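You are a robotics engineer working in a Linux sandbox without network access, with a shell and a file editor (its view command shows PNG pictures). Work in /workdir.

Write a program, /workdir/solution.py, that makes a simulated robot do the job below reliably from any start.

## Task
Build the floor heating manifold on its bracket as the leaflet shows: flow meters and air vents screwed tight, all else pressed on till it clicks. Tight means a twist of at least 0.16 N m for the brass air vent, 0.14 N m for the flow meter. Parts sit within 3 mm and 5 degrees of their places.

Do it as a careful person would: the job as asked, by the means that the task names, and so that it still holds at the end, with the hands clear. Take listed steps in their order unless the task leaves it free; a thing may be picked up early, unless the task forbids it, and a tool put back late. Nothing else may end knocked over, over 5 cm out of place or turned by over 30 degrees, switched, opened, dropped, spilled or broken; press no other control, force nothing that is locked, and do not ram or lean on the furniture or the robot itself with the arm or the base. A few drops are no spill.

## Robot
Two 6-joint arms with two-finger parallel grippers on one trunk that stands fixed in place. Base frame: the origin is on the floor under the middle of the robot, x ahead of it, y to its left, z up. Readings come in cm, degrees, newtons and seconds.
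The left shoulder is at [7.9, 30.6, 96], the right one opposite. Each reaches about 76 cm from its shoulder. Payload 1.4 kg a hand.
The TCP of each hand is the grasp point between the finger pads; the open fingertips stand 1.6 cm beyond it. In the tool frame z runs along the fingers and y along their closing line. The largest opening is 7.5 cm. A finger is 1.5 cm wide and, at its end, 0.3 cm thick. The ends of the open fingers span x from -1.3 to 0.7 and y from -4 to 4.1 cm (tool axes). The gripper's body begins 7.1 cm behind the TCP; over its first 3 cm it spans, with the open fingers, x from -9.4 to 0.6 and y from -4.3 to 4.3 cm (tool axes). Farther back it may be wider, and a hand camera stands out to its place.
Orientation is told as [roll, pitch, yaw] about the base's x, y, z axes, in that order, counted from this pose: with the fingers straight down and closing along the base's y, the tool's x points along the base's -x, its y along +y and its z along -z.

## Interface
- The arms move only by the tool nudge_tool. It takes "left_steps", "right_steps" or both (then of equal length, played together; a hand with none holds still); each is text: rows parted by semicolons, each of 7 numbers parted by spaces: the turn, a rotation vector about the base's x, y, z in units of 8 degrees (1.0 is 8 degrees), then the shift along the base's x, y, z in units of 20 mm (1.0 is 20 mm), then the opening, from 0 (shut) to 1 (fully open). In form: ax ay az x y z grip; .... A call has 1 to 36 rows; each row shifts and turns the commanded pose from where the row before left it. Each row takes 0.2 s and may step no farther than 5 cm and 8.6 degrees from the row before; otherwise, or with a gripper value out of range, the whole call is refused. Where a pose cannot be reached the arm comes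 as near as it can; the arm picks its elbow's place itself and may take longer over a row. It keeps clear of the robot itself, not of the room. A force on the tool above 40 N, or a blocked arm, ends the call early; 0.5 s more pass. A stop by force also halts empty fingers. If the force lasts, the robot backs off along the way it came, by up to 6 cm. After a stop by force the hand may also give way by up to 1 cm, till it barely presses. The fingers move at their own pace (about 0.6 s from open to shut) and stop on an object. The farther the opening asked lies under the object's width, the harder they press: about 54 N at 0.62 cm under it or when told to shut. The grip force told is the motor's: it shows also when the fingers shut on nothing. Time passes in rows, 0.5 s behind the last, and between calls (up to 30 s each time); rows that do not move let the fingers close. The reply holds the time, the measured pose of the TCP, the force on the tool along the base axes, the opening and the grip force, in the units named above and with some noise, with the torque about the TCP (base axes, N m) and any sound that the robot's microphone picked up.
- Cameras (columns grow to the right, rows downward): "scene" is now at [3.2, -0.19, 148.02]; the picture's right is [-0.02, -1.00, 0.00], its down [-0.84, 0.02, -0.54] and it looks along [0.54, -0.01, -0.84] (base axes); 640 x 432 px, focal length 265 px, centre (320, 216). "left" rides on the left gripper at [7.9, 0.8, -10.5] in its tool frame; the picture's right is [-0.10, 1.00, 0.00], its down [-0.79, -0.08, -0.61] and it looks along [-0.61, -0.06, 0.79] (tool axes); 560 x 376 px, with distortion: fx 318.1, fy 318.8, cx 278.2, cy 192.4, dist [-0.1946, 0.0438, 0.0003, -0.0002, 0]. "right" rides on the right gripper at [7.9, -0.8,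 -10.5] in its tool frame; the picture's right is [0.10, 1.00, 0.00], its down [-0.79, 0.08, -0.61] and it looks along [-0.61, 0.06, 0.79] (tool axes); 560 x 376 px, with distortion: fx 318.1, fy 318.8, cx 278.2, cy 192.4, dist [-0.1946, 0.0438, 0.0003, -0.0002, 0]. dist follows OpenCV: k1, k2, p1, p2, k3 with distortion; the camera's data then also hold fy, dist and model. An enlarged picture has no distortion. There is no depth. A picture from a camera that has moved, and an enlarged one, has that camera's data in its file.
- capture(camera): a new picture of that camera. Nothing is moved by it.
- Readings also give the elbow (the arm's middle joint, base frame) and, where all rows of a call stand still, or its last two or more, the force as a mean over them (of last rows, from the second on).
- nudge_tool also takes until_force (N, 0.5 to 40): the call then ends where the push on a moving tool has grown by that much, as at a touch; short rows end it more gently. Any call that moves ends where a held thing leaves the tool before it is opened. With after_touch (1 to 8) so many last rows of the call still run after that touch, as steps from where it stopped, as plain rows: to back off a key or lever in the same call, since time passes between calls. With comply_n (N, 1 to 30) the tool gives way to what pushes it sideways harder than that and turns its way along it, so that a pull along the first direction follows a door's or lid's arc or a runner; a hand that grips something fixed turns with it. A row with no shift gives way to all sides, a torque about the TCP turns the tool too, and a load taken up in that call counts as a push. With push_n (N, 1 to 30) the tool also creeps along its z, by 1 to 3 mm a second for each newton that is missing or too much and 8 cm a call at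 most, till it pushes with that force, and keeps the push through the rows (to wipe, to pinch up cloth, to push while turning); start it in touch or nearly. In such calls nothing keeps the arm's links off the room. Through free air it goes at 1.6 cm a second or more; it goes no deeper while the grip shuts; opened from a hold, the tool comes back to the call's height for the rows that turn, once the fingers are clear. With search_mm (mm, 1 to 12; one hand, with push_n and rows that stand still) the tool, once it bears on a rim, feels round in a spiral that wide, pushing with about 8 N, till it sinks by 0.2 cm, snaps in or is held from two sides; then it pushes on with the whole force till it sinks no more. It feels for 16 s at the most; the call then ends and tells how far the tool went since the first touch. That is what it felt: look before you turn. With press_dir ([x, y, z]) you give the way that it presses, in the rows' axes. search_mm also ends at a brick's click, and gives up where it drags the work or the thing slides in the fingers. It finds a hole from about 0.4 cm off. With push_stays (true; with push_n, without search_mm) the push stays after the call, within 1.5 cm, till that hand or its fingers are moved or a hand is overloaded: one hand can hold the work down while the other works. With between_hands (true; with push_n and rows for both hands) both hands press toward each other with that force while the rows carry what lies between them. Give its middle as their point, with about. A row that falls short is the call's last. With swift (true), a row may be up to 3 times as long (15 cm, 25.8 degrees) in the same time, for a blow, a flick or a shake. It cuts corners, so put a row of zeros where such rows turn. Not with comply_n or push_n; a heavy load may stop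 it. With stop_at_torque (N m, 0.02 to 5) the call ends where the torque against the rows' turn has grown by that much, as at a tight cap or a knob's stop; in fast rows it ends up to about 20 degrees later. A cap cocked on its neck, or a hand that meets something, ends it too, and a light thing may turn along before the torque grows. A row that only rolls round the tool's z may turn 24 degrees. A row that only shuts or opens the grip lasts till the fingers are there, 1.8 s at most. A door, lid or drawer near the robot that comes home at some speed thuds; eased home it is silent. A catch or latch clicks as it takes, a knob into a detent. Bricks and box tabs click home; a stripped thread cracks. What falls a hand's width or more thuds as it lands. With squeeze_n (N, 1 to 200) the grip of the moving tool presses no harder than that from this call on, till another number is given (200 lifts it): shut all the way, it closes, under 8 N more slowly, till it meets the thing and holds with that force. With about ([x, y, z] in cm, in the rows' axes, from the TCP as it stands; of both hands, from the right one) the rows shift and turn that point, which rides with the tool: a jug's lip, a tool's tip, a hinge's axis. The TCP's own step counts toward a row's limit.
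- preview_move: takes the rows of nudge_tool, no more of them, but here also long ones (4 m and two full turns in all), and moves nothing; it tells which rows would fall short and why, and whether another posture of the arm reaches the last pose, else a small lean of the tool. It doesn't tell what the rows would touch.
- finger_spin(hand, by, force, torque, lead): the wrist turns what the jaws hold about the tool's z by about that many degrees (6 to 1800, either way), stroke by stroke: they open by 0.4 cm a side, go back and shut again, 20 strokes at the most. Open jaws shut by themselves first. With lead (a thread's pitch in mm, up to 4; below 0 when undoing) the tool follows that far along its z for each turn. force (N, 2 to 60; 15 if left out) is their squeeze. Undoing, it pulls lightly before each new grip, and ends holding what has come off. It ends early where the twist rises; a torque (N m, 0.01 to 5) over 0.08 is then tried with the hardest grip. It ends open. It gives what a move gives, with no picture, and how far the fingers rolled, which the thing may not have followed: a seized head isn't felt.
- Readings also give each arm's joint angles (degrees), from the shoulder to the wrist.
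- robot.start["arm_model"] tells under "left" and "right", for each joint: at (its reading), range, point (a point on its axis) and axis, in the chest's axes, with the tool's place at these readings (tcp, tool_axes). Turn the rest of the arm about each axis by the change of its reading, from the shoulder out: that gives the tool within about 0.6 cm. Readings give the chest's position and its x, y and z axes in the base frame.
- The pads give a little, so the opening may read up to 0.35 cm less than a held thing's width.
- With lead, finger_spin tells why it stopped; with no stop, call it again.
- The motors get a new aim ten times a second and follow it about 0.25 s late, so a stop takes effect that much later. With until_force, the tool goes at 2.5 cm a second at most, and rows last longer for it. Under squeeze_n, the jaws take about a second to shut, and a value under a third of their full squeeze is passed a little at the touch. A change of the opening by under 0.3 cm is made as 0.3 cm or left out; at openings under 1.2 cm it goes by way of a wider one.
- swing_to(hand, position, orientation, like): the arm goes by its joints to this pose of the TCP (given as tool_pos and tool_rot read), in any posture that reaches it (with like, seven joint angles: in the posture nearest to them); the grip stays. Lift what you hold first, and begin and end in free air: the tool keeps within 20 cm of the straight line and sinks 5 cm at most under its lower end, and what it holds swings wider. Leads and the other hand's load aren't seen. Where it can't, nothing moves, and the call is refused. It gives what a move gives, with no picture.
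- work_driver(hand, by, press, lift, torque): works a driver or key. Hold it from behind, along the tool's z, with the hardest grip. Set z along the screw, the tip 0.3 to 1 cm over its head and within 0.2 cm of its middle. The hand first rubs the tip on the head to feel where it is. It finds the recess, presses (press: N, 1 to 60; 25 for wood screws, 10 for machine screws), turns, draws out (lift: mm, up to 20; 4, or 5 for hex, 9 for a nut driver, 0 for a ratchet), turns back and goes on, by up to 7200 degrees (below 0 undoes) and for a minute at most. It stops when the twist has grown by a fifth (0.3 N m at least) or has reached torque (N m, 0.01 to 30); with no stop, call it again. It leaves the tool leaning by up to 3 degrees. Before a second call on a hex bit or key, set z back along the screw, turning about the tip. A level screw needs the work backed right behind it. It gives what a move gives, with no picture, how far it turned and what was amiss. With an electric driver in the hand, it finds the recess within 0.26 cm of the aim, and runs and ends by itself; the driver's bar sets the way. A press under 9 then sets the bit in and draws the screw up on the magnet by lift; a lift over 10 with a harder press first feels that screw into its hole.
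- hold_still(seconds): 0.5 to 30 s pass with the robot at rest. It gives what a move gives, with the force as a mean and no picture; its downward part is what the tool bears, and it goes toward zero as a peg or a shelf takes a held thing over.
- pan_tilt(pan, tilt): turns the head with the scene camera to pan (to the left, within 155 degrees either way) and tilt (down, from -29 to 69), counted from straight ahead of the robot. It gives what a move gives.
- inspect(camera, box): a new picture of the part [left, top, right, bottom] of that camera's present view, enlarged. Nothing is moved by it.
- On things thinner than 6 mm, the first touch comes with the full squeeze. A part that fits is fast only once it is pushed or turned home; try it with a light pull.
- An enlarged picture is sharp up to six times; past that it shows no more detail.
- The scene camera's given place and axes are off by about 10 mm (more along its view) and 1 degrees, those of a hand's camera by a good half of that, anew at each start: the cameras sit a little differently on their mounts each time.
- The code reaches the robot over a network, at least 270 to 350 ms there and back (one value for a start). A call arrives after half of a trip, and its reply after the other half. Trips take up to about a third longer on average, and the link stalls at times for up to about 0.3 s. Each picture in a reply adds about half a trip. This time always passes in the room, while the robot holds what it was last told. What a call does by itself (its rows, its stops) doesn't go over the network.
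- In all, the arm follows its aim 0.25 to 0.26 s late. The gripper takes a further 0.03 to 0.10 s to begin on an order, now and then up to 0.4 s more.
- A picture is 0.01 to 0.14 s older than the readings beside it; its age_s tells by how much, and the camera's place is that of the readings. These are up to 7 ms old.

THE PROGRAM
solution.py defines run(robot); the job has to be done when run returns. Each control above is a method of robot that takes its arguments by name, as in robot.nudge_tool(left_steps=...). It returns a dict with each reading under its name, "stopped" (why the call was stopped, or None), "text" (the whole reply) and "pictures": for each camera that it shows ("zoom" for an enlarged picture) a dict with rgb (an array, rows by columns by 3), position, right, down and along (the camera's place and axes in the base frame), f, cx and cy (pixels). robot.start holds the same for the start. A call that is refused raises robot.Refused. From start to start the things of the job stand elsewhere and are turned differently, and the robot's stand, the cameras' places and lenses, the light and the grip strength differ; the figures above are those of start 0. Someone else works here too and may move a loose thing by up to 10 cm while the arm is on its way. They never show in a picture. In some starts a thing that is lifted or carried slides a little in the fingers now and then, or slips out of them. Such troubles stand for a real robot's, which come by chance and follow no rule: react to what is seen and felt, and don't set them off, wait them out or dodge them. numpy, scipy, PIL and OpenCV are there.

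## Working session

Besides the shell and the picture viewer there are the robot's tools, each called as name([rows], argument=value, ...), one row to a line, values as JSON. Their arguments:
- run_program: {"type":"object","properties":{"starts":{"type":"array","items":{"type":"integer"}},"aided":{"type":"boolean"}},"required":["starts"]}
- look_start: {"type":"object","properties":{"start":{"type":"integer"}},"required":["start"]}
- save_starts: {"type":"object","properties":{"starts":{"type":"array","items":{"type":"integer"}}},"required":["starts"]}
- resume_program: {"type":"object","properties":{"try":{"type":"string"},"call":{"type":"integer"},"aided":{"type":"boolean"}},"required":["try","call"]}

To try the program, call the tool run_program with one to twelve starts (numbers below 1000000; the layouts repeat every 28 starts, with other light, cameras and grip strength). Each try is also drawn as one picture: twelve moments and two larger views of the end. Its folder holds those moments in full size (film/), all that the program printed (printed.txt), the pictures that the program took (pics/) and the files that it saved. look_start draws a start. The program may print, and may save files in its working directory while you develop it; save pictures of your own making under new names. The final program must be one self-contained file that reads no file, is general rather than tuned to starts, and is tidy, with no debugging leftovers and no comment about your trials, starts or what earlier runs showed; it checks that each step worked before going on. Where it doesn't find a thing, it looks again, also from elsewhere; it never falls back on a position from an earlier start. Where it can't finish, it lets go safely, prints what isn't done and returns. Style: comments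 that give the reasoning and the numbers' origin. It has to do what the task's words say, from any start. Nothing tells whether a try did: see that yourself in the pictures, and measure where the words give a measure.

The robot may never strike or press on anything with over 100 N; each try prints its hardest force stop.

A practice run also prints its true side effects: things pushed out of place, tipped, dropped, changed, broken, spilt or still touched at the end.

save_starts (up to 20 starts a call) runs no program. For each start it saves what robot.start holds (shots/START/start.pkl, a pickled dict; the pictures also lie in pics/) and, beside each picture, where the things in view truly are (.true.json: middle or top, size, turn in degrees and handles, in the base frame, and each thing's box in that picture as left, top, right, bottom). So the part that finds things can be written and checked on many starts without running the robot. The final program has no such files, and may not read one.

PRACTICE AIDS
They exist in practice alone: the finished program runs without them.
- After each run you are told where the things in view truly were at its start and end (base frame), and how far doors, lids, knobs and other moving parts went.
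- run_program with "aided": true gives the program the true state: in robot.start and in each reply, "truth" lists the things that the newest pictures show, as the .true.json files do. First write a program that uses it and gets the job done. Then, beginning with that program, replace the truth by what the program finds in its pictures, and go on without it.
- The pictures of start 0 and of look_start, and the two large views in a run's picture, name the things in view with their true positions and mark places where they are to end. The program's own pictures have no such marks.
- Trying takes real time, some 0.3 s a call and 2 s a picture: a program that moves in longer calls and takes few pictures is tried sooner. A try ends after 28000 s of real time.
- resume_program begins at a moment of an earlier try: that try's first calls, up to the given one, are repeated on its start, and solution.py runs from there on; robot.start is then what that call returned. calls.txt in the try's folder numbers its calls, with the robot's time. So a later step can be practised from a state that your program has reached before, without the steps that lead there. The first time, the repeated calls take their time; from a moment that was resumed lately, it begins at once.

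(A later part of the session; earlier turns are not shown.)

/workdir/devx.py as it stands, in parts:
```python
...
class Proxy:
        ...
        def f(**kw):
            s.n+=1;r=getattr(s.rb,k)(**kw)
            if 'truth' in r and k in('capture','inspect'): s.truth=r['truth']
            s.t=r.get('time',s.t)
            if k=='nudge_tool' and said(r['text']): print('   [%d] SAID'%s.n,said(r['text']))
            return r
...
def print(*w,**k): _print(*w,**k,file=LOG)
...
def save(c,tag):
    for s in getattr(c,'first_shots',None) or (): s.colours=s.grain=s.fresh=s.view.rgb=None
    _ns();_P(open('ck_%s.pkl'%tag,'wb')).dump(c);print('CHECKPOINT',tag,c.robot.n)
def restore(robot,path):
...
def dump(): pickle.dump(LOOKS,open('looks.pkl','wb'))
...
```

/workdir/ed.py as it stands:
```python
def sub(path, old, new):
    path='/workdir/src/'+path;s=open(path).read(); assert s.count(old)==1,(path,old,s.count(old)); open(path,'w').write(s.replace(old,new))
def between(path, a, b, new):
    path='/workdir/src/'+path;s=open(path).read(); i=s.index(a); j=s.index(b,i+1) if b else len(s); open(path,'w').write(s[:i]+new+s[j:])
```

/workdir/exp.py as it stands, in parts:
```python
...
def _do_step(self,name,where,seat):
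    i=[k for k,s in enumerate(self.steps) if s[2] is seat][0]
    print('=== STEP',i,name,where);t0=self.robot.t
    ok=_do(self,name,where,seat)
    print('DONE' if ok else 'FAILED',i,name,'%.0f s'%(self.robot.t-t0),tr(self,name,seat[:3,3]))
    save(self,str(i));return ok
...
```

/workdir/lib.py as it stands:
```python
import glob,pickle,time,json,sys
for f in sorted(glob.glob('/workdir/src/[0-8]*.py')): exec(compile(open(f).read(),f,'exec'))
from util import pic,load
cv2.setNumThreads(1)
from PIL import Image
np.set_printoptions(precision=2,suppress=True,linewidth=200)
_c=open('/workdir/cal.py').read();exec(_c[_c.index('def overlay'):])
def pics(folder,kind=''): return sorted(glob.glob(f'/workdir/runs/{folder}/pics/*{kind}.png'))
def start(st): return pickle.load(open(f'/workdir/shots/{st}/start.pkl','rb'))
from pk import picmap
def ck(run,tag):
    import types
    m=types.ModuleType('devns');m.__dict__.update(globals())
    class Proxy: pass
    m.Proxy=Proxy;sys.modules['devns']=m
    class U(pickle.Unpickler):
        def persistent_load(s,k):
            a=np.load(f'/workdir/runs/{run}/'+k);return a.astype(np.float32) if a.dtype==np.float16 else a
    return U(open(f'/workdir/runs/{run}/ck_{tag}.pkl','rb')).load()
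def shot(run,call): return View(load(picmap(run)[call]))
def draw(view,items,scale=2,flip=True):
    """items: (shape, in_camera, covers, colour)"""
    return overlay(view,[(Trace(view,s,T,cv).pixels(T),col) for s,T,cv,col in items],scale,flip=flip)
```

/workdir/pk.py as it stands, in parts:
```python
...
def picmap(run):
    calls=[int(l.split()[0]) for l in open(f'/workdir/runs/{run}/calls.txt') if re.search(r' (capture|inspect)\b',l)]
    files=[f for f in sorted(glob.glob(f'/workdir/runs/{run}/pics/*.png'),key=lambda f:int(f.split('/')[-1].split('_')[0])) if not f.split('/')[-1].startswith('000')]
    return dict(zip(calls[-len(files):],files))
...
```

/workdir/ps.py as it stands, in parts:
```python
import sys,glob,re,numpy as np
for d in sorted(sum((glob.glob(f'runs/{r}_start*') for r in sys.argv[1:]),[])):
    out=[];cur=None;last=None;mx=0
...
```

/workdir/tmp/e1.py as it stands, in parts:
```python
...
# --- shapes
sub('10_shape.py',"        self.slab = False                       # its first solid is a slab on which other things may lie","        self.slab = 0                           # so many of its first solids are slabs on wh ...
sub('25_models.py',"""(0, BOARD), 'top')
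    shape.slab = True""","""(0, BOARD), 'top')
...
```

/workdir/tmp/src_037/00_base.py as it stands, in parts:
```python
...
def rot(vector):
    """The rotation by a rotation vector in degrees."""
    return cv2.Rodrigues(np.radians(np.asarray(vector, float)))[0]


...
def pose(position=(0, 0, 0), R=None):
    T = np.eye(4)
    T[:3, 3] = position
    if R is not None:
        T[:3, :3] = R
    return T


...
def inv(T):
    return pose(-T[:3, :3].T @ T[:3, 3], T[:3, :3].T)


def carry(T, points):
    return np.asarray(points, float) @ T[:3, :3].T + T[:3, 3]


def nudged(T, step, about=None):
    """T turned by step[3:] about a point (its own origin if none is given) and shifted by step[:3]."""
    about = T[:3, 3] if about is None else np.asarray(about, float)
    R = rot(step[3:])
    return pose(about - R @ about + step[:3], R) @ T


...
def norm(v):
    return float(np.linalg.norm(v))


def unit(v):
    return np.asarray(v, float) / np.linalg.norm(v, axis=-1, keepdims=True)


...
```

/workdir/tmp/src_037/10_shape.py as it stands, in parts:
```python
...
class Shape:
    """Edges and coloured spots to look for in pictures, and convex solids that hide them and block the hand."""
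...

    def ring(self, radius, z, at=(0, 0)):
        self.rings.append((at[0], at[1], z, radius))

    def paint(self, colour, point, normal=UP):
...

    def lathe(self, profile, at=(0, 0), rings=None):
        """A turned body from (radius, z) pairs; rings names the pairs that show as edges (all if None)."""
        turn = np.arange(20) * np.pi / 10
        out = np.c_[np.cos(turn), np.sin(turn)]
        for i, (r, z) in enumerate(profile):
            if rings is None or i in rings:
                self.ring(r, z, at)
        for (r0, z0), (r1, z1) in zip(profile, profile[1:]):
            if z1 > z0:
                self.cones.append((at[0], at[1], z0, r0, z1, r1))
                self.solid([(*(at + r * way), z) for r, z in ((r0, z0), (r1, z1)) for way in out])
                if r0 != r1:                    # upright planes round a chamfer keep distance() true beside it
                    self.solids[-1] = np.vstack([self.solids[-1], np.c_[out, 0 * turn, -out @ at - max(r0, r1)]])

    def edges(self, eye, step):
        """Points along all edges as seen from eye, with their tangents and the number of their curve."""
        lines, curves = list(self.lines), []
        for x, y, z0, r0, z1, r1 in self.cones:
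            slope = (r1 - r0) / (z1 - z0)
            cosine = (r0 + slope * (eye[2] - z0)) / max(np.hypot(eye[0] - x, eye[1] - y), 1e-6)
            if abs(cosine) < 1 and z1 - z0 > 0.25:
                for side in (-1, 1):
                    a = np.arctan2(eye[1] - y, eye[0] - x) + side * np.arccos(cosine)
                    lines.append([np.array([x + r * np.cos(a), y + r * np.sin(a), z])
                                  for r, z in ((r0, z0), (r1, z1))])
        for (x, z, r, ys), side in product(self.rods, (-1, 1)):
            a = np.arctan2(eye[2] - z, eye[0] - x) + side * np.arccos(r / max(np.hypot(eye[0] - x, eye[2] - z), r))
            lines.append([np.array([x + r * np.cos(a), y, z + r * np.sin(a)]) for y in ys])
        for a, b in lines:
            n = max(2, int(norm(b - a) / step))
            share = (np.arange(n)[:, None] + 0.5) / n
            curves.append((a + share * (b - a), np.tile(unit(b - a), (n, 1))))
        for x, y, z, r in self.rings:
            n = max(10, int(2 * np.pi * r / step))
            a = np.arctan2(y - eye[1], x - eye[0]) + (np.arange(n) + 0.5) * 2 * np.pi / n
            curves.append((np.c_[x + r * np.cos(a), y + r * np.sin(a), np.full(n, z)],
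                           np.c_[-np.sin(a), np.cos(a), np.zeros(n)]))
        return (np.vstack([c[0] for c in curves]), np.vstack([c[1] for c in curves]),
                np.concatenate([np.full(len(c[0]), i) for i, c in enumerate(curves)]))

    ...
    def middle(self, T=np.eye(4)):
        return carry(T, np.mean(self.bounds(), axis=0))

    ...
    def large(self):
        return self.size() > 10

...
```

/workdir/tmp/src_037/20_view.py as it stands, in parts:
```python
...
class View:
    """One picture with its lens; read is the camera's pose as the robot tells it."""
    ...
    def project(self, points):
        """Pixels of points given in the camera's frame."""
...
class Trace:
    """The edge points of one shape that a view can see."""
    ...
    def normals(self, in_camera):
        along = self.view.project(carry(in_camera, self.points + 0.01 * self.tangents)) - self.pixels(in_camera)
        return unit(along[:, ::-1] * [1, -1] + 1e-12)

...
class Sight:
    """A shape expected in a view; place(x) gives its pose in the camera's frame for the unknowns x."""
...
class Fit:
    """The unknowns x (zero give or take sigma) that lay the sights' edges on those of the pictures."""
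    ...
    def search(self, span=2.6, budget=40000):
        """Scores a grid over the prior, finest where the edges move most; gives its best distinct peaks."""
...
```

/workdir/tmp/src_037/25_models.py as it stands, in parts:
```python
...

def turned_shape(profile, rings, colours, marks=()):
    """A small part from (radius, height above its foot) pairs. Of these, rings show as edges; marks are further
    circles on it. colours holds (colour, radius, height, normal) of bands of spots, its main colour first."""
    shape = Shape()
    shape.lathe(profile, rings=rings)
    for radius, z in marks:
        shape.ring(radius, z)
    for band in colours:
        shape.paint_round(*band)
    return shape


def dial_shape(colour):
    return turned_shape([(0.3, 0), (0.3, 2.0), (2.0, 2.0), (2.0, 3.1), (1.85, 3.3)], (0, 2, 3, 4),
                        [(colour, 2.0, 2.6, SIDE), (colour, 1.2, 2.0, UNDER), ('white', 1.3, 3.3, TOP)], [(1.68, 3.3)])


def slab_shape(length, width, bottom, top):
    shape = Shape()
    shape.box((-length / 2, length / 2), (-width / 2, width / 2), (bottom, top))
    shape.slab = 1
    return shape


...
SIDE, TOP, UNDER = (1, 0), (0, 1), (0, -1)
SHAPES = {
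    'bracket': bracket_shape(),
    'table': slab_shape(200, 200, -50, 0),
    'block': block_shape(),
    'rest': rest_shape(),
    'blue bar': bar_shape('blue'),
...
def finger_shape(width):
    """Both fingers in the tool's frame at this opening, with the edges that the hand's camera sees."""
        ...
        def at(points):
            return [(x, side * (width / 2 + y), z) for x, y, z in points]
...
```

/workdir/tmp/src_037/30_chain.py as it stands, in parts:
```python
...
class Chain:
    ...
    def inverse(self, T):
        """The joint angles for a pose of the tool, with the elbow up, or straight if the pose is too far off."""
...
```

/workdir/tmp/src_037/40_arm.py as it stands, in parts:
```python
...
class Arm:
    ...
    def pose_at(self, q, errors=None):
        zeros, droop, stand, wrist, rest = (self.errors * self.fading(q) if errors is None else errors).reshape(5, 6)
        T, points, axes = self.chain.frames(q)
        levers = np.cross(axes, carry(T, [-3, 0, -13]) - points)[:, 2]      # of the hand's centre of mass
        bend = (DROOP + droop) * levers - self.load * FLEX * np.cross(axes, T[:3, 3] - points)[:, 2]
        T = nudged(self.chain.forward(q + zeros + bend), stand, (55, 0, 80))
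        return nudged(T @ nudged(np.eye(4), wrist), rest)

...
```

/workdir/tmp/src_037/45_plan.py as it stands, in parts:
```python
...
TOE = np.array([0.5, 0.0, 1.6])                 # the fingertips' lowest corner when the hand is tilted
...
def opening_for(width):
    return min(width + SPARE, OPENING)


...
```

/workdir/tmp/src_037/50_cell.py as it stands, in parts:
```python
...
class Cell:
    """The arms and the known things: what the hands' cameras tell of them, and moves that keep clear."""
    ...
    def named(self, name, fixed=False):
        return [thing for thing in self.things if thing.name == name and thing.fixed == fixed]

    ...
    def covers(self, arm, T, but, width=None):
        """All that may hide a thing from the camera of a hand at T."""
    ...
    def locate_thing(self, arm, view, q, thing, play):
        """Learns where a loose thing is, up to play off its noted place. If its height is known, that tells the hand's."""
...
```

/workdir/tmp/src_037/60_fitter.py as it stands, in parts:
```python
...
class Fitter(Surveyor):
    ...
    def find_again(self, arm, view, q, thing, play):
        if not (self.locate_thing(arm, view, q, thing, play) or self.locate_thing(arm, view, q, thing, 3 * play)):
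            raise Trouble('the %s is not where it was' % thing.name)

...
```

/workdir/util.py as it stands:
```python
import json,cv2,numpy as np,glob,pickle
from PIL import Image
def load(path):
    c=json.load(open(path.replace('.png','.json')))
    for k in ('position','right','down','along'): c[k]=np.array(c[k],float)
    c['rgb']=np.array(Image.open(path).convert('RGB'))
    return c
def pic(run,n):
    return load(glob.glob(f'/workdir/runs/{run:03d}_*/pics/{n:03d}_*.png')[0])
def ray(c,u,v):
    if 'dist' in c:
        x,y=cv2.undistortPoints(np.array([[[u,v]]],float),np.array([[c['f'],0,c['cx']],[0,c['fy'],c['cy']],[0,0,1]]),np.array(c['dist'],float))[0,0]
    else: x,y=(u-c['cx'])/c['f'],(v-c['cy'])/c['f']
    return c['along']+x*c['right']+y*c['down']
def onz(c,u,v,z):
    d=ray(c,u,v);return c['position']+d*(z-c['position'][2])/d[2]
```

```bash
cd /workdir && cat > t40.py <<'E'
from lib import *
run='037_start29';c=ck(run,'12');arm=c.arms['right'];th=c.named('red thermometer')[0];print(th.pose[:3,3],c.things[0].pose[:3,3])
Cell.note=lambda s,*w:print(*w)
ims=[]
for call,play,w in((1049,.4,5.4),(1051,.2,5.4),(1053,.2,5.4),(1053,.6,5.4),(1055,.2,5.4)):
    v=shot(run,call);q=arm.chain.inverse(v.read@inv(arm.told_mount));arm.reply=dict(arm.reply);arm.reply['right_gripper_width']=w
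    c.locate_thing(arm,v,q,th,play);T=arm.pose_at(q);print(call,th.pose[:3,3],'cam',(T@arm.mount)[:3,3])
    im=np.array(draw(v,[(th.shape,inv(T@arm.mount)@th.pose,c.covers(arm,T,th),(0,255,0))],scale=2))
    m=v.project(carry(inv(T@arm.mount)@th.pose,[0,0,2.6]))*2;m=np.array([v.width*2,v.height*2])-m;r=110 if call<1053 else 300
    ims.append(cv2.resize(im[max(int(m[1]-r*.6),0):int(m[1]+r*.6),max(int(m[0]-r),0):int(m[0]+r)],(600,360)))
Image.fromarray(np.vstack([np.hstack(ims[:2]),np.hstack(ims[2:4])])).save('tmp/m.png')
E
OMP_NUM_THREADS=1 python t40.py
```

```text
[ 53.8  -31.17  74.2 ] [53.42 -6.63 74.  ]
  thing red thermometer 0.4583259641342477 127 [-0.01 -0.    0.03 -0.01  0.01 -0.    0.19  0.01 -0.    0.   -0.01  0.  ]
1049 [ 54.01 -31.16  74.18] cam [ 35.4  -32.38  80.48]
  thing red thermometer 0.5427807740859052 172 [ 0.   -0.01 -0.02  0.02  0.07 -0.   -0.    0.05  0.   -0.01 -0.01 -0.  ]
1051 [ 54.01 -31.1   74.19] cam [ 40.13 -32.12  78.56]
  thing red thermometer 0.42977527511695074 445 [-0.05  0.01 -0.01  0.01 -0.19  0.    0.19 -0.03  0.   -0.    0.05 -0.  ]
1053 [ 54.01 -31.1   74.19] cam [ 40.12 -32.16  77.65]
  thing red thermometer 0.6360344553613212 409 [-0.04 -0.01 -0.    0.   -0.17 -0.    1.51  0.41  0.   -0.    0.04 -0.  ]
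1053 [ 55.54 -30.68  74.19] cam [ 40.12 -32.16  77.65]
  thing red thermometer 0.6470342104116951 451 [-0.02 -0.01  0.01  0.04 -0.21 -0.    0.1   0.05 -0.   -0.01  0.05 -0.  ]
1055 [ 55.65 -30.63  74.18] cam [ 41.59 -31.81  77.59]
```

View /workdir/tmp/m.png

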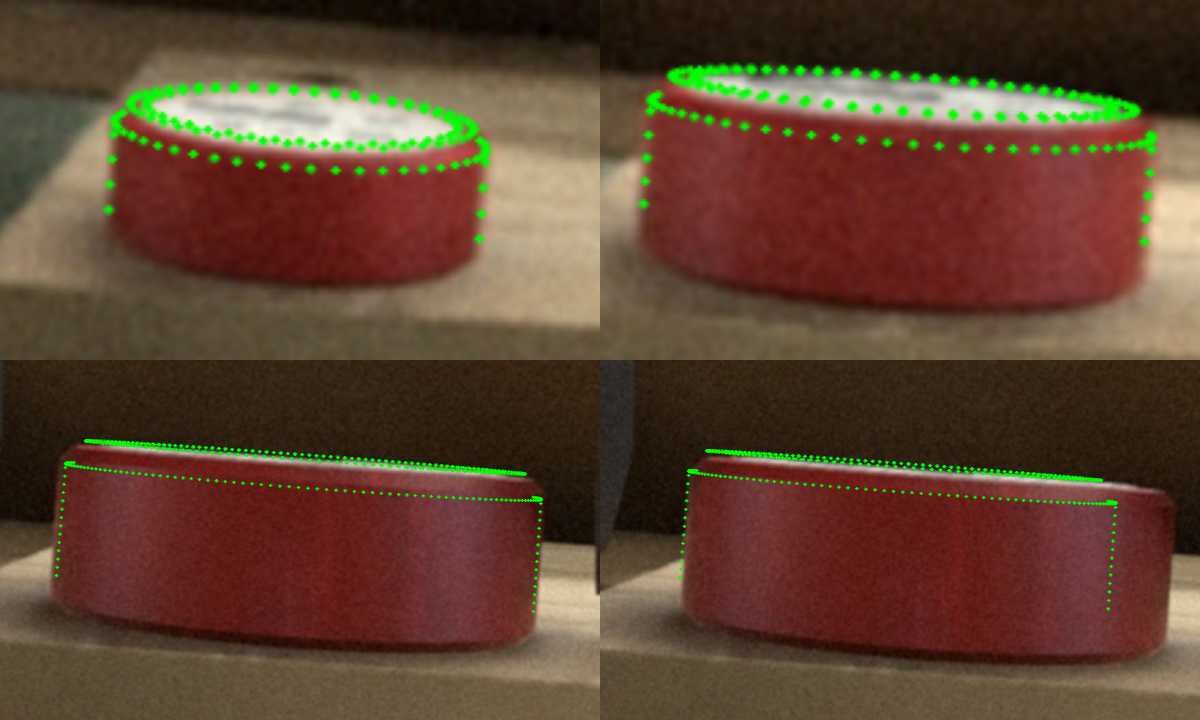

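```bash
cd /workdir && python pk.py 037_start42 3 0.8 1034 1036 1039 1045 1051 1053 1061 1067 1082; python - <<'E'
import glob,re,collections,numpy as np
W=collections.defaultdict(list)
for d in glob.glob('/workdir/runs/03[1237]_start*'):
    cur=None
    for l in open(d+'/log.txt'):
        m=re.search(r'\] plan \S+ \w+ (\w+ ?\w*) \[.*\] (\S+) \((.*?)\)',l)
        if m: cur=(m[1],m[3].split(', ')[2],'up' if float(m[2])<20 else 'fallen')
        m=re.search(r'width (\S+)',l)
        if m and cur: W[cur].append(float(m[1]));cur=None
for k in sorted(W): print(k,len(W[k]),np.sort(W[k])[:6],np.percentile(W[k],[25,50,75]),np.sort(W[k])[-3:])
E
```

```text
('air vent', '3.24', 'fallen') 13 [3.2  3.2  3.2  3.21 3.21 3.21] [3.21 3.22 3.24] [3.24 3.24 3.25]
('air vent', '3.24', 'up') 59 [3.18 3.18 3.18 3.19 3.19 3.19] [3.195 3.21  3.22 ] [3.24 3.24 3.24]
('blue bar', '2.66', 'fallen') 1 [2.61] [2.61 2.61 2.61] [2.61]
('blue bar', '2.66', 'up') 39 [2.6 2.6 2.6 2.6 2.6 2.6] [2.61 2.61 2.62] [2.63 2.63 2.64]
('blue thermometer', '4.0', 'fallen') 1 [3.9] [3.9 3.9 3.9] [3.9]
('blue thermometer', '4.0', 'up') 29 [3.83 3.83 3.83 3.83 3.84 3.84] [3.84 3.87 3.88] [3.9  3.9  3.91]
('collar', '3.2', 'fallen') 8 [3.23 3.24 3.26 3.26 3.28 3.28] [3.255 3.27  3.28 ] [3.28 3.28 3.38]
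('collar', '3.2', 'up') 82 [3.18 3.18 3.18 3.18 3.18 3.19] [3.2  3.24 3.25] [3.27 3.28 3.28]
('flow meter', '1.6', 'fallen') 2 [1.51 1.51] [1.51 1.51 1.51] [1.51 1.51]
('flow meter', '1.6', 'up') 52 [1.49 1.5  1.5  1.5  1.5  1.5 ] [1.5075 1.51   1.52  ] [1.53 1.53 1.54]
('flow meter', '2.54', 'fallen') 6 [2.47 2.48 2.5  2.51 2.52 2.55] [2.485  2.505  2.5175] [2.51 2.52 2.55]
('flow meter', '2.54', 'up') 29 [2.44 2.46 2.47 2.47 2.47 2.48] [2.48 2.49 2.5 ] [2.51 2.52 2.52]
('red bar', '2.56', 'fallen') 4 [2.54 2.56 2.56 2.56] [2.555 2.56  2.56 ] [2.56 2.56 2.56]
('red bar', '2.56', 'up') 40 [2.48 2.49 2.49 2.49 2.49 2.5 ] [2.51 2.53 2.55] [2.56 2.57 2.57]
('red thermometer', '4.0', 'fallen') 4 [3.83 3.84 3.86 3.91] [3.8375 3.85   3.8725] [3.84 3.86 3.91]
('red thermometer', '4.0', 'up') 33 [3.64 3.8  3.82 3.82 3.82 3.82] [3.83 3.85 3.88] [3.89 3.89 3.9 ]
('valve head', '4.0', 'fallen') 7 [3.84 3.87 3.87 3.9  3.9  3.9 ] [3.87 3.9  3.9 ] [3.9 3.9 3.9]
('valve head', '4.0', 'up') 76 [3.82 3.84 3.84 3.84 3.84 3.84] [3.85 3.88 3.89] [3.9  3.91 3.92]
```

View /workdir/tmp/m.png

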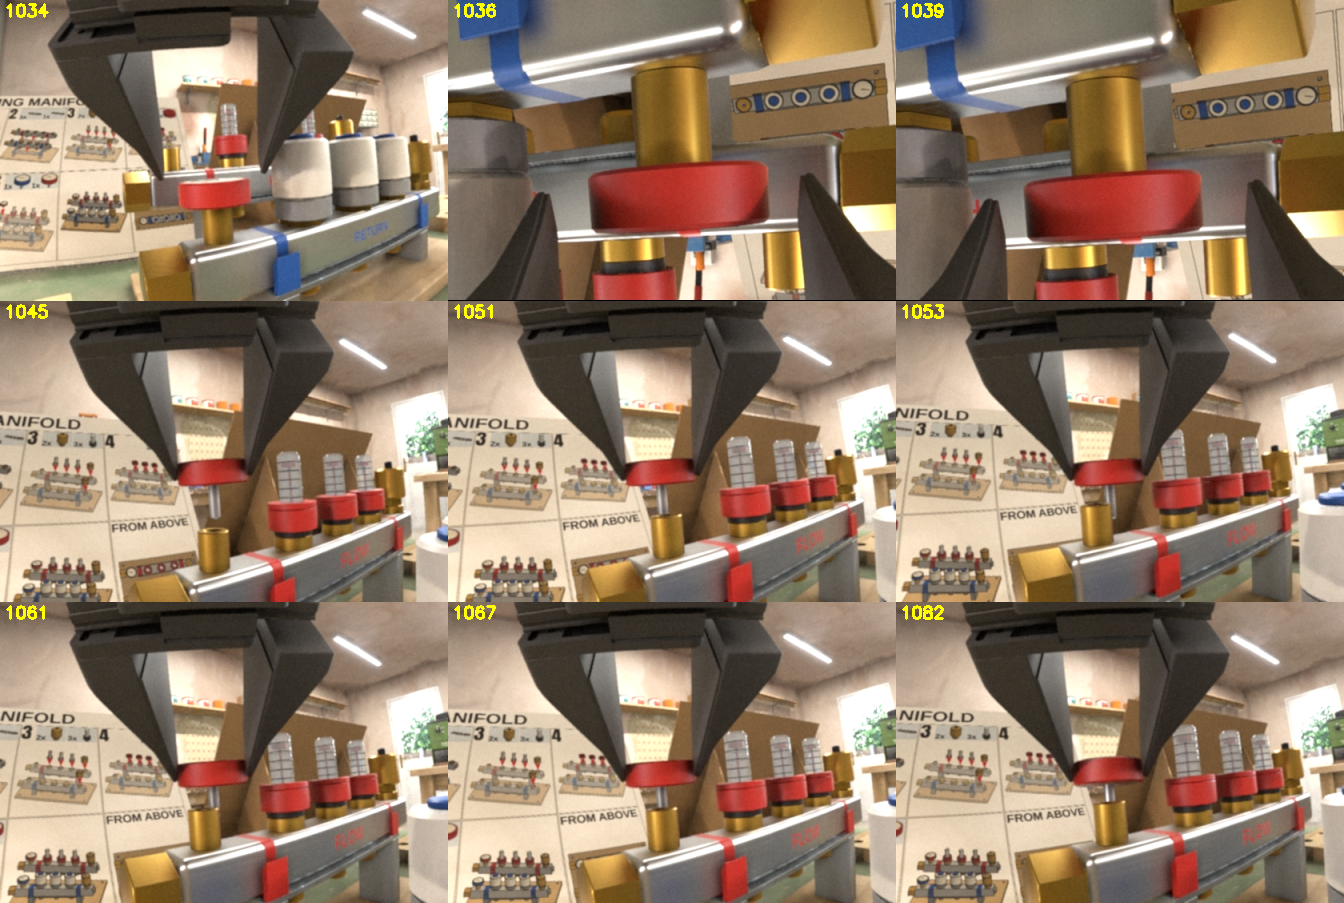

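```bash
cd /workdir && cat he.py | cut -c1-240; python - <<'E'
import pickle
L=pickle.load(open('/workdir/runs/037_start42/looks.pkl','rb'));print(len(L));l=[l for l in L if l['call']==1045][0]
print([t for t in l['truth'] if 'therm' in t['name'] or 'bracket' in t['name']])
E
```

```text
# he.py runs... : error of the estimated held part against the truth, in the hand's heading (forward, left, up)
from lib import *
from collections import defaultdict
import re
N={'red bar':'red flow bar','blue bar':'blue return bar','collar':'red locking collar','air vent':'brass air vent','valve head':'white valve head'}
def records(run):
    L=pickle.load(open(f'runs/{run}/looks.pkl','rb'))
    ys=[t['centre'][1] for l in L[-20:] for t in l['truth'] if t['name']=='red flow bar' and t['yaw']==-90];y0=-6.5 if np.median(ys)<-4 else -1.5
    for l in L:
        if not l['held'] or not l['seen']: continue
        name,hold=l['held'];B=l['things'][0][1];W=pose([52.5,y0,74])@inv(B)
        T=W@l['seen'][0];P=T@hold;mid=carry(P,SHAPES[name].middle())
        ts=sorted([t for t in l['truth'] if t['name']==N.get(name,name)],key=lambda t:norm(np.array(t['centre'])-mid))[:1]
        if ts and norm(np.array(ts[0]['centre'])-mid)<1.5:
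            az=np.degrees(np.arctan2(T[1,2],T[0,2]));H=rot([0,0,az])
            yield l,name,H.T@(mid-ts[0]['centre']),lean_of(P),ts[0]['tilt'],H.T@np.cross(UP,P[:3,2])*57.3
if __name__=='__main__':
    E=defaultdict(list)
    for run in sys.argv[1:]:
        R=defaultdict(list)
        for l,name,e,lean,t,rv in records(run): R[name].append(np.r_[e,lean-t])
        for n in R: E[n].append((run[-2:].strip('t'),np.array(R[n])))
    for n in E:
        print(n,'all',np.vstack([r for _,r in E[n]]).mean(0),'sd',np.vstack([r-r.mean(0) for _,r in E[n]]).std(0))
        print('    ',' '.join('%s:%s'%(s,re.sub(r' +',' ',str(r.mean(0)[:3]))) for s,r in E[n]).replace('0.','.'))
164
[{'name': 'red thermometer', 'centre': [63.2, 9.8, 90.0], 'size': [4.0, 4.0, 3.3], 'yaw': -107.0, 'tilt': 3, 'foot_top_z': [88.2, 91.8]}, {'name': 'blue thermometer', 'centre': [51.9, -39.0, 75.8], 'size': [4.0, 4.0, 3.3], 'yaw': -101.0, 'tilt': 0, 'foot_top_z': [74.2, 77.5]}]
```

```bash
cd /workdir && cat > t41.py <<'E'
# builds the data set of held looks with truth
from lib import *
N={'red bar':'red flow bar','blue bar':'blue return bar','collar':'red locking collar','air vent':'brass air vent','valve head':'white valve head'}
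D=[]
for d in sorted(glob.glob('runs/03[1237]_start*')):
    run=d[5:]
    try: L=pickle.load(open(d+'/looks.pkl','rb'))
    except Exception: continue
    cs=[t['centre'] for l in L[30:] for t in l['truth'] if t['name']=='blue return bar' and t['yaw']==-90]
    if not cs: continue
    x0,y0=np.median(cs,0)[:2];x0=47.5 if x0<50 else 52.5;y0=-6.5 if y0<-4 else -1.5;m=picmap(run);last=None
    for l in L:
        if not l['held'] or not l['seen'] or l['call'] not in m: continue
        name,hold=l['held'];W=pose([x0,y0,74])@inv(l['things'][0][1])
        T=W@l['seen'][0];P=T@hold;mid=carry(P,SHAPES[name].middle())
        ts=sorted([t for t in l['truth'] if t['name']==N.get(name,name)],key=lambda t:norm(np.array(t['centre'])-mid))[:1]
        if ts and norm(np.array(ts[0]['centre'])-mid)<2.2:
            D.append(dict(run=run,call=l['call'],file=m[l['call']],name=name,hold=hold,T=T,true=np.array(ts[0]['centre']),tilt=ts[0]['tilt'],mount=l['mount'],width=l['width'],give=l['give'],
               things=[(n,W@Q,f) for n,Q,f in l['things']]))
pickle.dump(D,open('tmp/held.pkl','wb'))
from collections import defaultdict
E=defaultdict(list)
for r in D:
    H=rot([0,0,np.degrees(np.arctan2(r['T'][1,2],r['T'][0,2]))]);E[r['name']].append((H.T@(carry(r['T']@r['hold'],SHAPES[r['name']].middle())-r['true']),r))
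for n in E:
    e=np.array([x for x,_ in E[n]]);print(n,len(e),'median',np.median(e,0),'mad',1.48*np.median(abs(e-np.median(e,0)),0),'bad',sorted({(r['run'][1:3]+'.'+r['run'][9:]) for x,r in E[n] if norm(x)>.5}))
E
python t41.py
```

```text
blue bar 60 median [-0.36  0.4   0.03] mad [0.09 0.07 0.04] bad ['32.16', '32.4', '32.7', '33.10', '33.12', '33.15', '33.16', '33.2', '33.4', '33.5', '33.7', '33.8', '33.9', '37.28', '37.29', '37.31', '37.34', '37.36', '37.39', '37.41', '37.42', '37.45']
red bar 62 median [-0.42  0.39  0.01] mad [0.12 0.07 0.05] bad ['32.16', '32.4', '33.10', '33.12', '33.15', '33.16', '33.4', '33.5', '33.7', '33.8', '33.9', '37.28', '37.29', '37.31', '37.34', '37.36', '37.39', '37.41', '37.42', '37.44', '37.45']
air vent 224 median [-0.08  0.   -0.07] mad [0.07 0.04 0.07] bad ['37.31']
red thermometer 92 median [ 0.08 -0.    0.02] mad [0.21 0.04 0.05] bad ['33.16', '37.29', '37.42']
blue thermometer 61 median [-0.01 -0.    0.01] mad [0.09 0.03 0.04] bad []
collar 245 median [-0.14 -0.01 -0.  ] mad [0.08 0.04 0.04] bad ['37.31', '37.41']
valve head 205 median [-0.04 -0.02  0.02] mad [0.07 0.03 0.06] bad []
flow meter 251 median [-0.04 -0.01 -0.03] mad [0.08 0.02 0.04] bad []
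```

```bash
cd /workdir && cat > tmp/e4.py <<'E'
from ed import *
sub('10_shape.py','''    def ring(self, radius, z, at=(0, 0)):
        self.rings.append((at[0], at[1], z, radius))
''','''    def ring(self, radius, z, at=(0, 0), faces=None):
        """A circular edge. If it is rounded, give the (outward, upward) normals of its two faces: it then shows
        only where one of them is turned away."""
        self.rings.append((at[0], at[1], z, radius, faces))
''')
sub('10_shape.py','''        for i, (r, z) in enumerate(profile):
            if rings is None or i in rings:
                self.ring(r, z, at)
''','''        normals = unit(np.diff([(0, profile[0][1]), *profile, (0, profile[-1][1])], axis=0)[:, ::-1] * [1, -1])
        for i, (r, z) in enumerate(profile):
            if rings is None or i in rings:
                self.ring(r, z, at, normals[i:i + 2] if i in rounded else None)
''')
sub('10_shape.py','''    def lathe(self, profile, at=(0, 0), rings=None):
        """A turned body from (radius, z) pairs; rings names the pairs that show as edges (all if None)."""''','''    def lathe(self, profile, at=(0, 0), rings=None, rounded=()):
        """A turned body from (radius, z) pairs; rings names the pairs that show as edges (all if None)."""''')
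sub('10_shape.py','''        for x, y, z, r in self.rings:
            n = max(10, int(2 * np.pi * r / step))
            a = np.arctan2(y - eye[1], x - eye[0]) + (np.arange(n) + 0.5) * 2 * np.pi / n
            curves.append((np.c_[x + r * np.cos(a), y + r * np.sin(a), np.full(n, z)],
                           np.c_[-np.sin(a), np.cos(a), np.zeros(n)]))
''','''        for x, y, z, r, faces in self.rings:
            n = max(10, int(2 * np.pi * r / step))
            a = np.arctan2(y - eye[1], x - eye[0]) + (np.arange(n) + 0.5) * 2 * np.pi / n
            if faces is not None:
                outward = (eye[0] - x) * np.cos(a) + (eye[1] - y) * np.sin(a) - r
                a = a[np.prod([out * outward + up * (eye[2] - z) for out, up in faces], axis=0) < 0]
            curves.append((np.c_[x + r * np.cos(a), y + r * np.sin(a), 0 * a + z], np.c_[-np.sin(a), np.cos(a), 0 * a]))
''')
sub('25_models.py','''def turned_shape(profile, rings, colours, marks=()):
    """A small part from (radius, height above its foot) pairs. Of these, rings show as edges; marks are further
    circles on it. colours holds (colour, radius, height, normal) of bands of spots, its main colour first."""
    shape = Shape()
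    shape.lathe(profile, rings=rings)''','''def turned_shape(profile, rings, colours, marks=(), rounded=()):
    """A small part from (radius, height above its foot) pairs. Of these, rings show as edges; marks are further
    circles on it. colours holds (colour, radius, height, normal) of bands of spots, its main colour first."""
    shape = Shape()
    shape.lathe(profile, rings=rings, rounded=rounded)''')
E
PYTHONPATH=/workdir python tmp/e4.py && cat > t42.py <<'E'
from lib import *
import multiprocessing as mp
D=pickle.load(open('tmp/held.pkl','rb'))
BAL=[0]
_init=Trace.__init__
def init(self,view,shape,in_camera,covers=(),spacing=4.0):
    _init(self,view,shape,in_camera,covers,spacing)
    if BAL[0] and len(self) and not shape.large():
        n=self.normals(in_camera);d=((n@n.T)**4)@self.votes;v=self.votes/d**BAL[0];self.votes=v*self.votes.sum()/v.sum()
Trace.__init__=init
def dial(c,kind):
    cols=[(c,2.0,2.6,SIDE),(c,1.2,2.0,UNDER),('white',1.3,3.3,TOP)]
    if kind==0: return dial_shape(c)
    return turned_shape([(0.3,0),(0.3,2.0),(1.85,2.0),(2.0,2.17),(2.0,3.12),(1.85,3.3)],(0,2,3,4,5),cols,[(1.68,3.3)],rounded=(2,3,4,5))
def job(a):
    k,kind,bal=a;r=D[k];BAL[0]=bal;rng=np.random.default_rng(k);name=r['name']
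    sh=dial(name.split()[0],kind) if 'therm' in name else SHAPES[name]
    v=View(load(r['file']));T=r['T'];mid=sh.middle()
    true=pose(inv(T)[:3,:3]@(r['true']-carry(T@r['hold'],mid)))@r['hold']
    H=rot([0,0,np.degrees(np.arctan2(T[1,2],T[0,2]))])
    cov=[(finger_shape(r['width']),inv(r['mount']),.1)]+[(SHAPES[n],inv(T@r['mount'])@Q,0 if f else .1) for n,Q,f in r['things']]
    out=[]
    for dx in (0,1.0,-1.0):
        h=pose(T[:3,:3].T@H@[dx,0,rng.normal()*.1])@true
        s=[Sight(v,sh,lambda x:inv(r['mount'])@nudged(h,x,TOE),cov)]
        st=Fit(s,[.02,.02,.02,.2,.2,.2],search=False);f=Fit(s,[.5,.05,.5,2,10,2] if dx else [.2,.05,.2,1,3,1])
        out.append(np.r_[st.support,f.support,H.T@(carry(T@nudged(h,f.x,TOE),mid)-r['true'])])
    return out
if __name__=='__main__':
    for name in sys.argv[1].split(','):
      ks=[k for k,r in enumerate(D) if name in r['name'] and not r['give']][:int(sys.argv[2])]
      for kind,bal in eval(sys.argv[3]):
        with mp.Pool(2) as p: R=np.array(p.map(job,[(k,kind,bal) for k in ks]))
        print(name,len(ks),'kind',kind,'bal',bal)
        for j,dx in enumerate((0,1,-1)):
            e=R[:,j,2];print('   start %2d stay support'%dx,np.percentile(R[:,j,0],[5,50,95]),'fit',np.percentile(R[:,j,1],[5,50,95]),'depth err',np.percentile(e,[5,25,50,75,95]),'>.4: %d'%(abs(e)>.4).sum())
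E
OMP_NUM_THREADS=1 OPENBLAS_NUM_THREADS=1 timeout 550 python t42.py therm 100 "[(0,0),(1,0),(1,.5),(1,1)]"
```

```text
therm 94 kind 0 bal 0
   start  0 stay support [0.39 0.57 0.72] fit [0.58 0.68 0.76] depth err [-0.25 -0.13 -0.02  0.11  0.26] >.4: 0
   start  1 stay support [0.29 0.48 0.64] fit [0.58 0.67 0.77] depth err [-0.09  0.14  0.32  0.57  0.8 ] >.4: 40
   start -1 stay support [0.27 0.4  0.62] fit [0.59 0.67 0.77] depth err [-1.52 -0.98 -0.34 -0.1   0.22] >.4: 43
therm 94 kind 1 bal 0
   start  0 stay support [0.37 0.69 0.87] fit [0.75 0.84 0.92] depth err [-0.09  0.01  0.06  0.11  0.18] >.4: 0
   start  1 stay support [0.25 0.44 0.75] fit [0.76 0.83 0.92] depth err [-0.01  0.14  0.28  0.54  1.04] >.4: 39
   start -1 stay support [0.3  0.49 0.61] fit [0.74 0.83 0.92] depth err [-0.19 -0.06  0.01  0.07  0.18] >.4: 2
therm 94 kind 1 bal 0.5
   start  0 stay support [0.38 0.69 0.87] fit [0.74 0.82 0.92] depth err [-0.08 -0.01  0.05  0.1   0.18] >.4: 0
   start  1 stay support [0.26 0.46 0.75] fit [0.75 0.82 0.92] depth err [-0.02  0.1   0.19  0.5   1.04] >.4: 32
   start -1 stay support [0.31 0.47 0.6 ] fit [0.73 0.81 0.92] depth err [-0.18 -0.07 -0.01  0.06  0.18] >.4: 1
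therm 94 kind 1 bal 1
   start  0 stay support [0.41 0.69 0.87] fit [0.73 0.8  0.91] depth err [-0.09 -0.02  0.04  0.08  0.16] >.4: 0
   start  1 stay support [0.29 0.48 0.74] fit [0.74 0.82 0.92] depth err [-0.02  0.1   0.19  0.45  1.04] >.4: 29
   start -1 stay support [0.31 0.47 0.6 ] fit [0.73 0.8  0.92] depth err [-0.2  -0.12 -0.02  0.04  0.17] >.4: 1
```

```bash
cd /workdir && cat > tmp/e5.py <<'E'
from ed import *
between('25_models.py','def dial_shape','def slab_shape','''def dial_shape(colour):
    return turned_shape([(0.3, 0), (0.3, 2.0), (1.85, 2.0), (2.0, 2.17), (2.0, 3.12), (1.85, 3.3)], (0,),
                        [(colour, 2.0, 2.6, SIDE), (colour, 1.2, 2.0, UNDER), ('white', 1.3, 3.3, TOP)],
                        [(1.68, 3.3)], rounded=(2, 3, 4, 5))


''')
sub('10_shape.py','''            if rings is None or i in rings:''','''            if rings is None or i in rings or i in rounded:''')
E
PYTHONPATH=/workdir python tmp/e5.py; cat ed.py | head -20; cat > t43.py <<'E'
# zoomed pictures before the grasp with the fitted model drawn
from lib import *
import re
def takes(runs,name):
    for d in sorted(sum((glob.glob(f'runs/{r}_start*') for r in runs),[])):
        run=d[5:];lines=open(d+'/log.txt').read().split('\n');prev='prep';fresh=False
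        for i,l in enumerate(lines):
            if l.startswith('CHECKPOINT'): prev=l.split()[1]
            if l.startswith('=== STEP'): fresh=True
            m=re.match(r'\[\d+ \d+\] plan \S+ (\w+) (\w+ ?\w*) \[(.*?)\] (\S+) \((.*?)\)',l)
            if m:
                if fresh and name in m[2] and float(m[4])==0 and sum(x.startswith('CHECKPOINT %s '%prev) for x in lines)==1:
                    calls=[]
                    for x in lines[i+1:]:
                        k=re.match(r'\[(\d+) \d+\]\s+(thing|hand)',x)
                        if not k: break
                        if int(k[1]) not in calls: calls.append(int(k[1]))
                    yield run,prev,m[1],m[2],np.array(m[3].split(),float),float(m[5].split(', ')[2]),calls
                fresh=False
def replay(run,prev,side,name,xy,w,calls,shift=None):
    c=ck(run,prev);arm=c.arms[side];arm.reply=dict(arm.reply);arm.reply[side+'_gripper_width']=opening_for(w)
    for t in c.things: t.shape=SHAPES[t.name]
    th=min(c.named(name),key=lambda t:norm(t.pose[:2,3]-xy));m=picmap(run)
    if shift is not None: th.pose=pose(shift)@th.pose
    for k,call in enumerate(calls):
        v=View(load(m[call]));q=arm.chain.inverse(v.read@inv(arm.told_mount))
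        yield c,arm,th,v,q,(.4 if k==0 else .2)
if __name__=='__main__':
    Cell.note=lambda s,*w:print(*w[:4]);ims=[]
    for name in sys.argv[1].split(','):
      for t in list(takes(['033'],name))[:9:3]:
        for c,arm,th,v,q,play in replay(*t): c.find_again(arm,v,q,th,play)
        T=arm.pose_at(q);im=np.array(draw(v,[(th.shape,inv(T@arm.mount)@th.pose,c.covers(arm,T,th),(0,255,0))],scale=2,flip=False))
        ims.append(cv2.resize(im[:,220:900],None,fx=.75,fy=.75,interpolation=cv2.INTER_AREA))
    Image.fromarray(np.vstack([np.hstack(ims[i:i+3]) for i in range(0,len(ims),3)])).save('tmp/m.png')
E
OMP_NUM_THREADS=1 timeout 500 python t43.py "red therm,valve head"
```

```text
def sub(path, old, new):
    path='/workdir/src/'+path;s=open(path).read(); assert s.count(old)==1,(path,old,s.count(old)); open(path,'w').write(s.replace(old,new))
def between(path, a, b, new):
    path='/workdir/src/'+path;s=open(path).read(); i=s.index(a); j=s.index(b,i+1) if b else len(s); open(path,'w').write(s[:i]+new+s[j:])
  thing red thermometer 0.8400052739829439 74
  thing red thermometer 0.868369211166716 100
  thing red thermometer 0.8054138980789426 288
  thing red thermometer 0.8579138993457589 81
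  thing red thermometer 0.866541508148618 108
  thing red thermometer 0.8633693881700921 280
  thing red thermometer 0.8729749469708888 78
  thing red thermometer 0.8475938528440153 102
  thing red thermometer 0.9142994479311508 287
  thing valve head 0.6965011422187263 201
  thing valve head 0.7022202982341322 258
  thing valve head 0.6734504331887001 587
  thing valve head 0.6466645562728688 215
  thing valve head 0.7368122064737359 276
  thing valve head 0.7046302365212653 457
  thing valve head 0.7482770659033672 203
  thing valve head 0.7100623907768128 267
  thing valve head 0.6971694694185894 568
```

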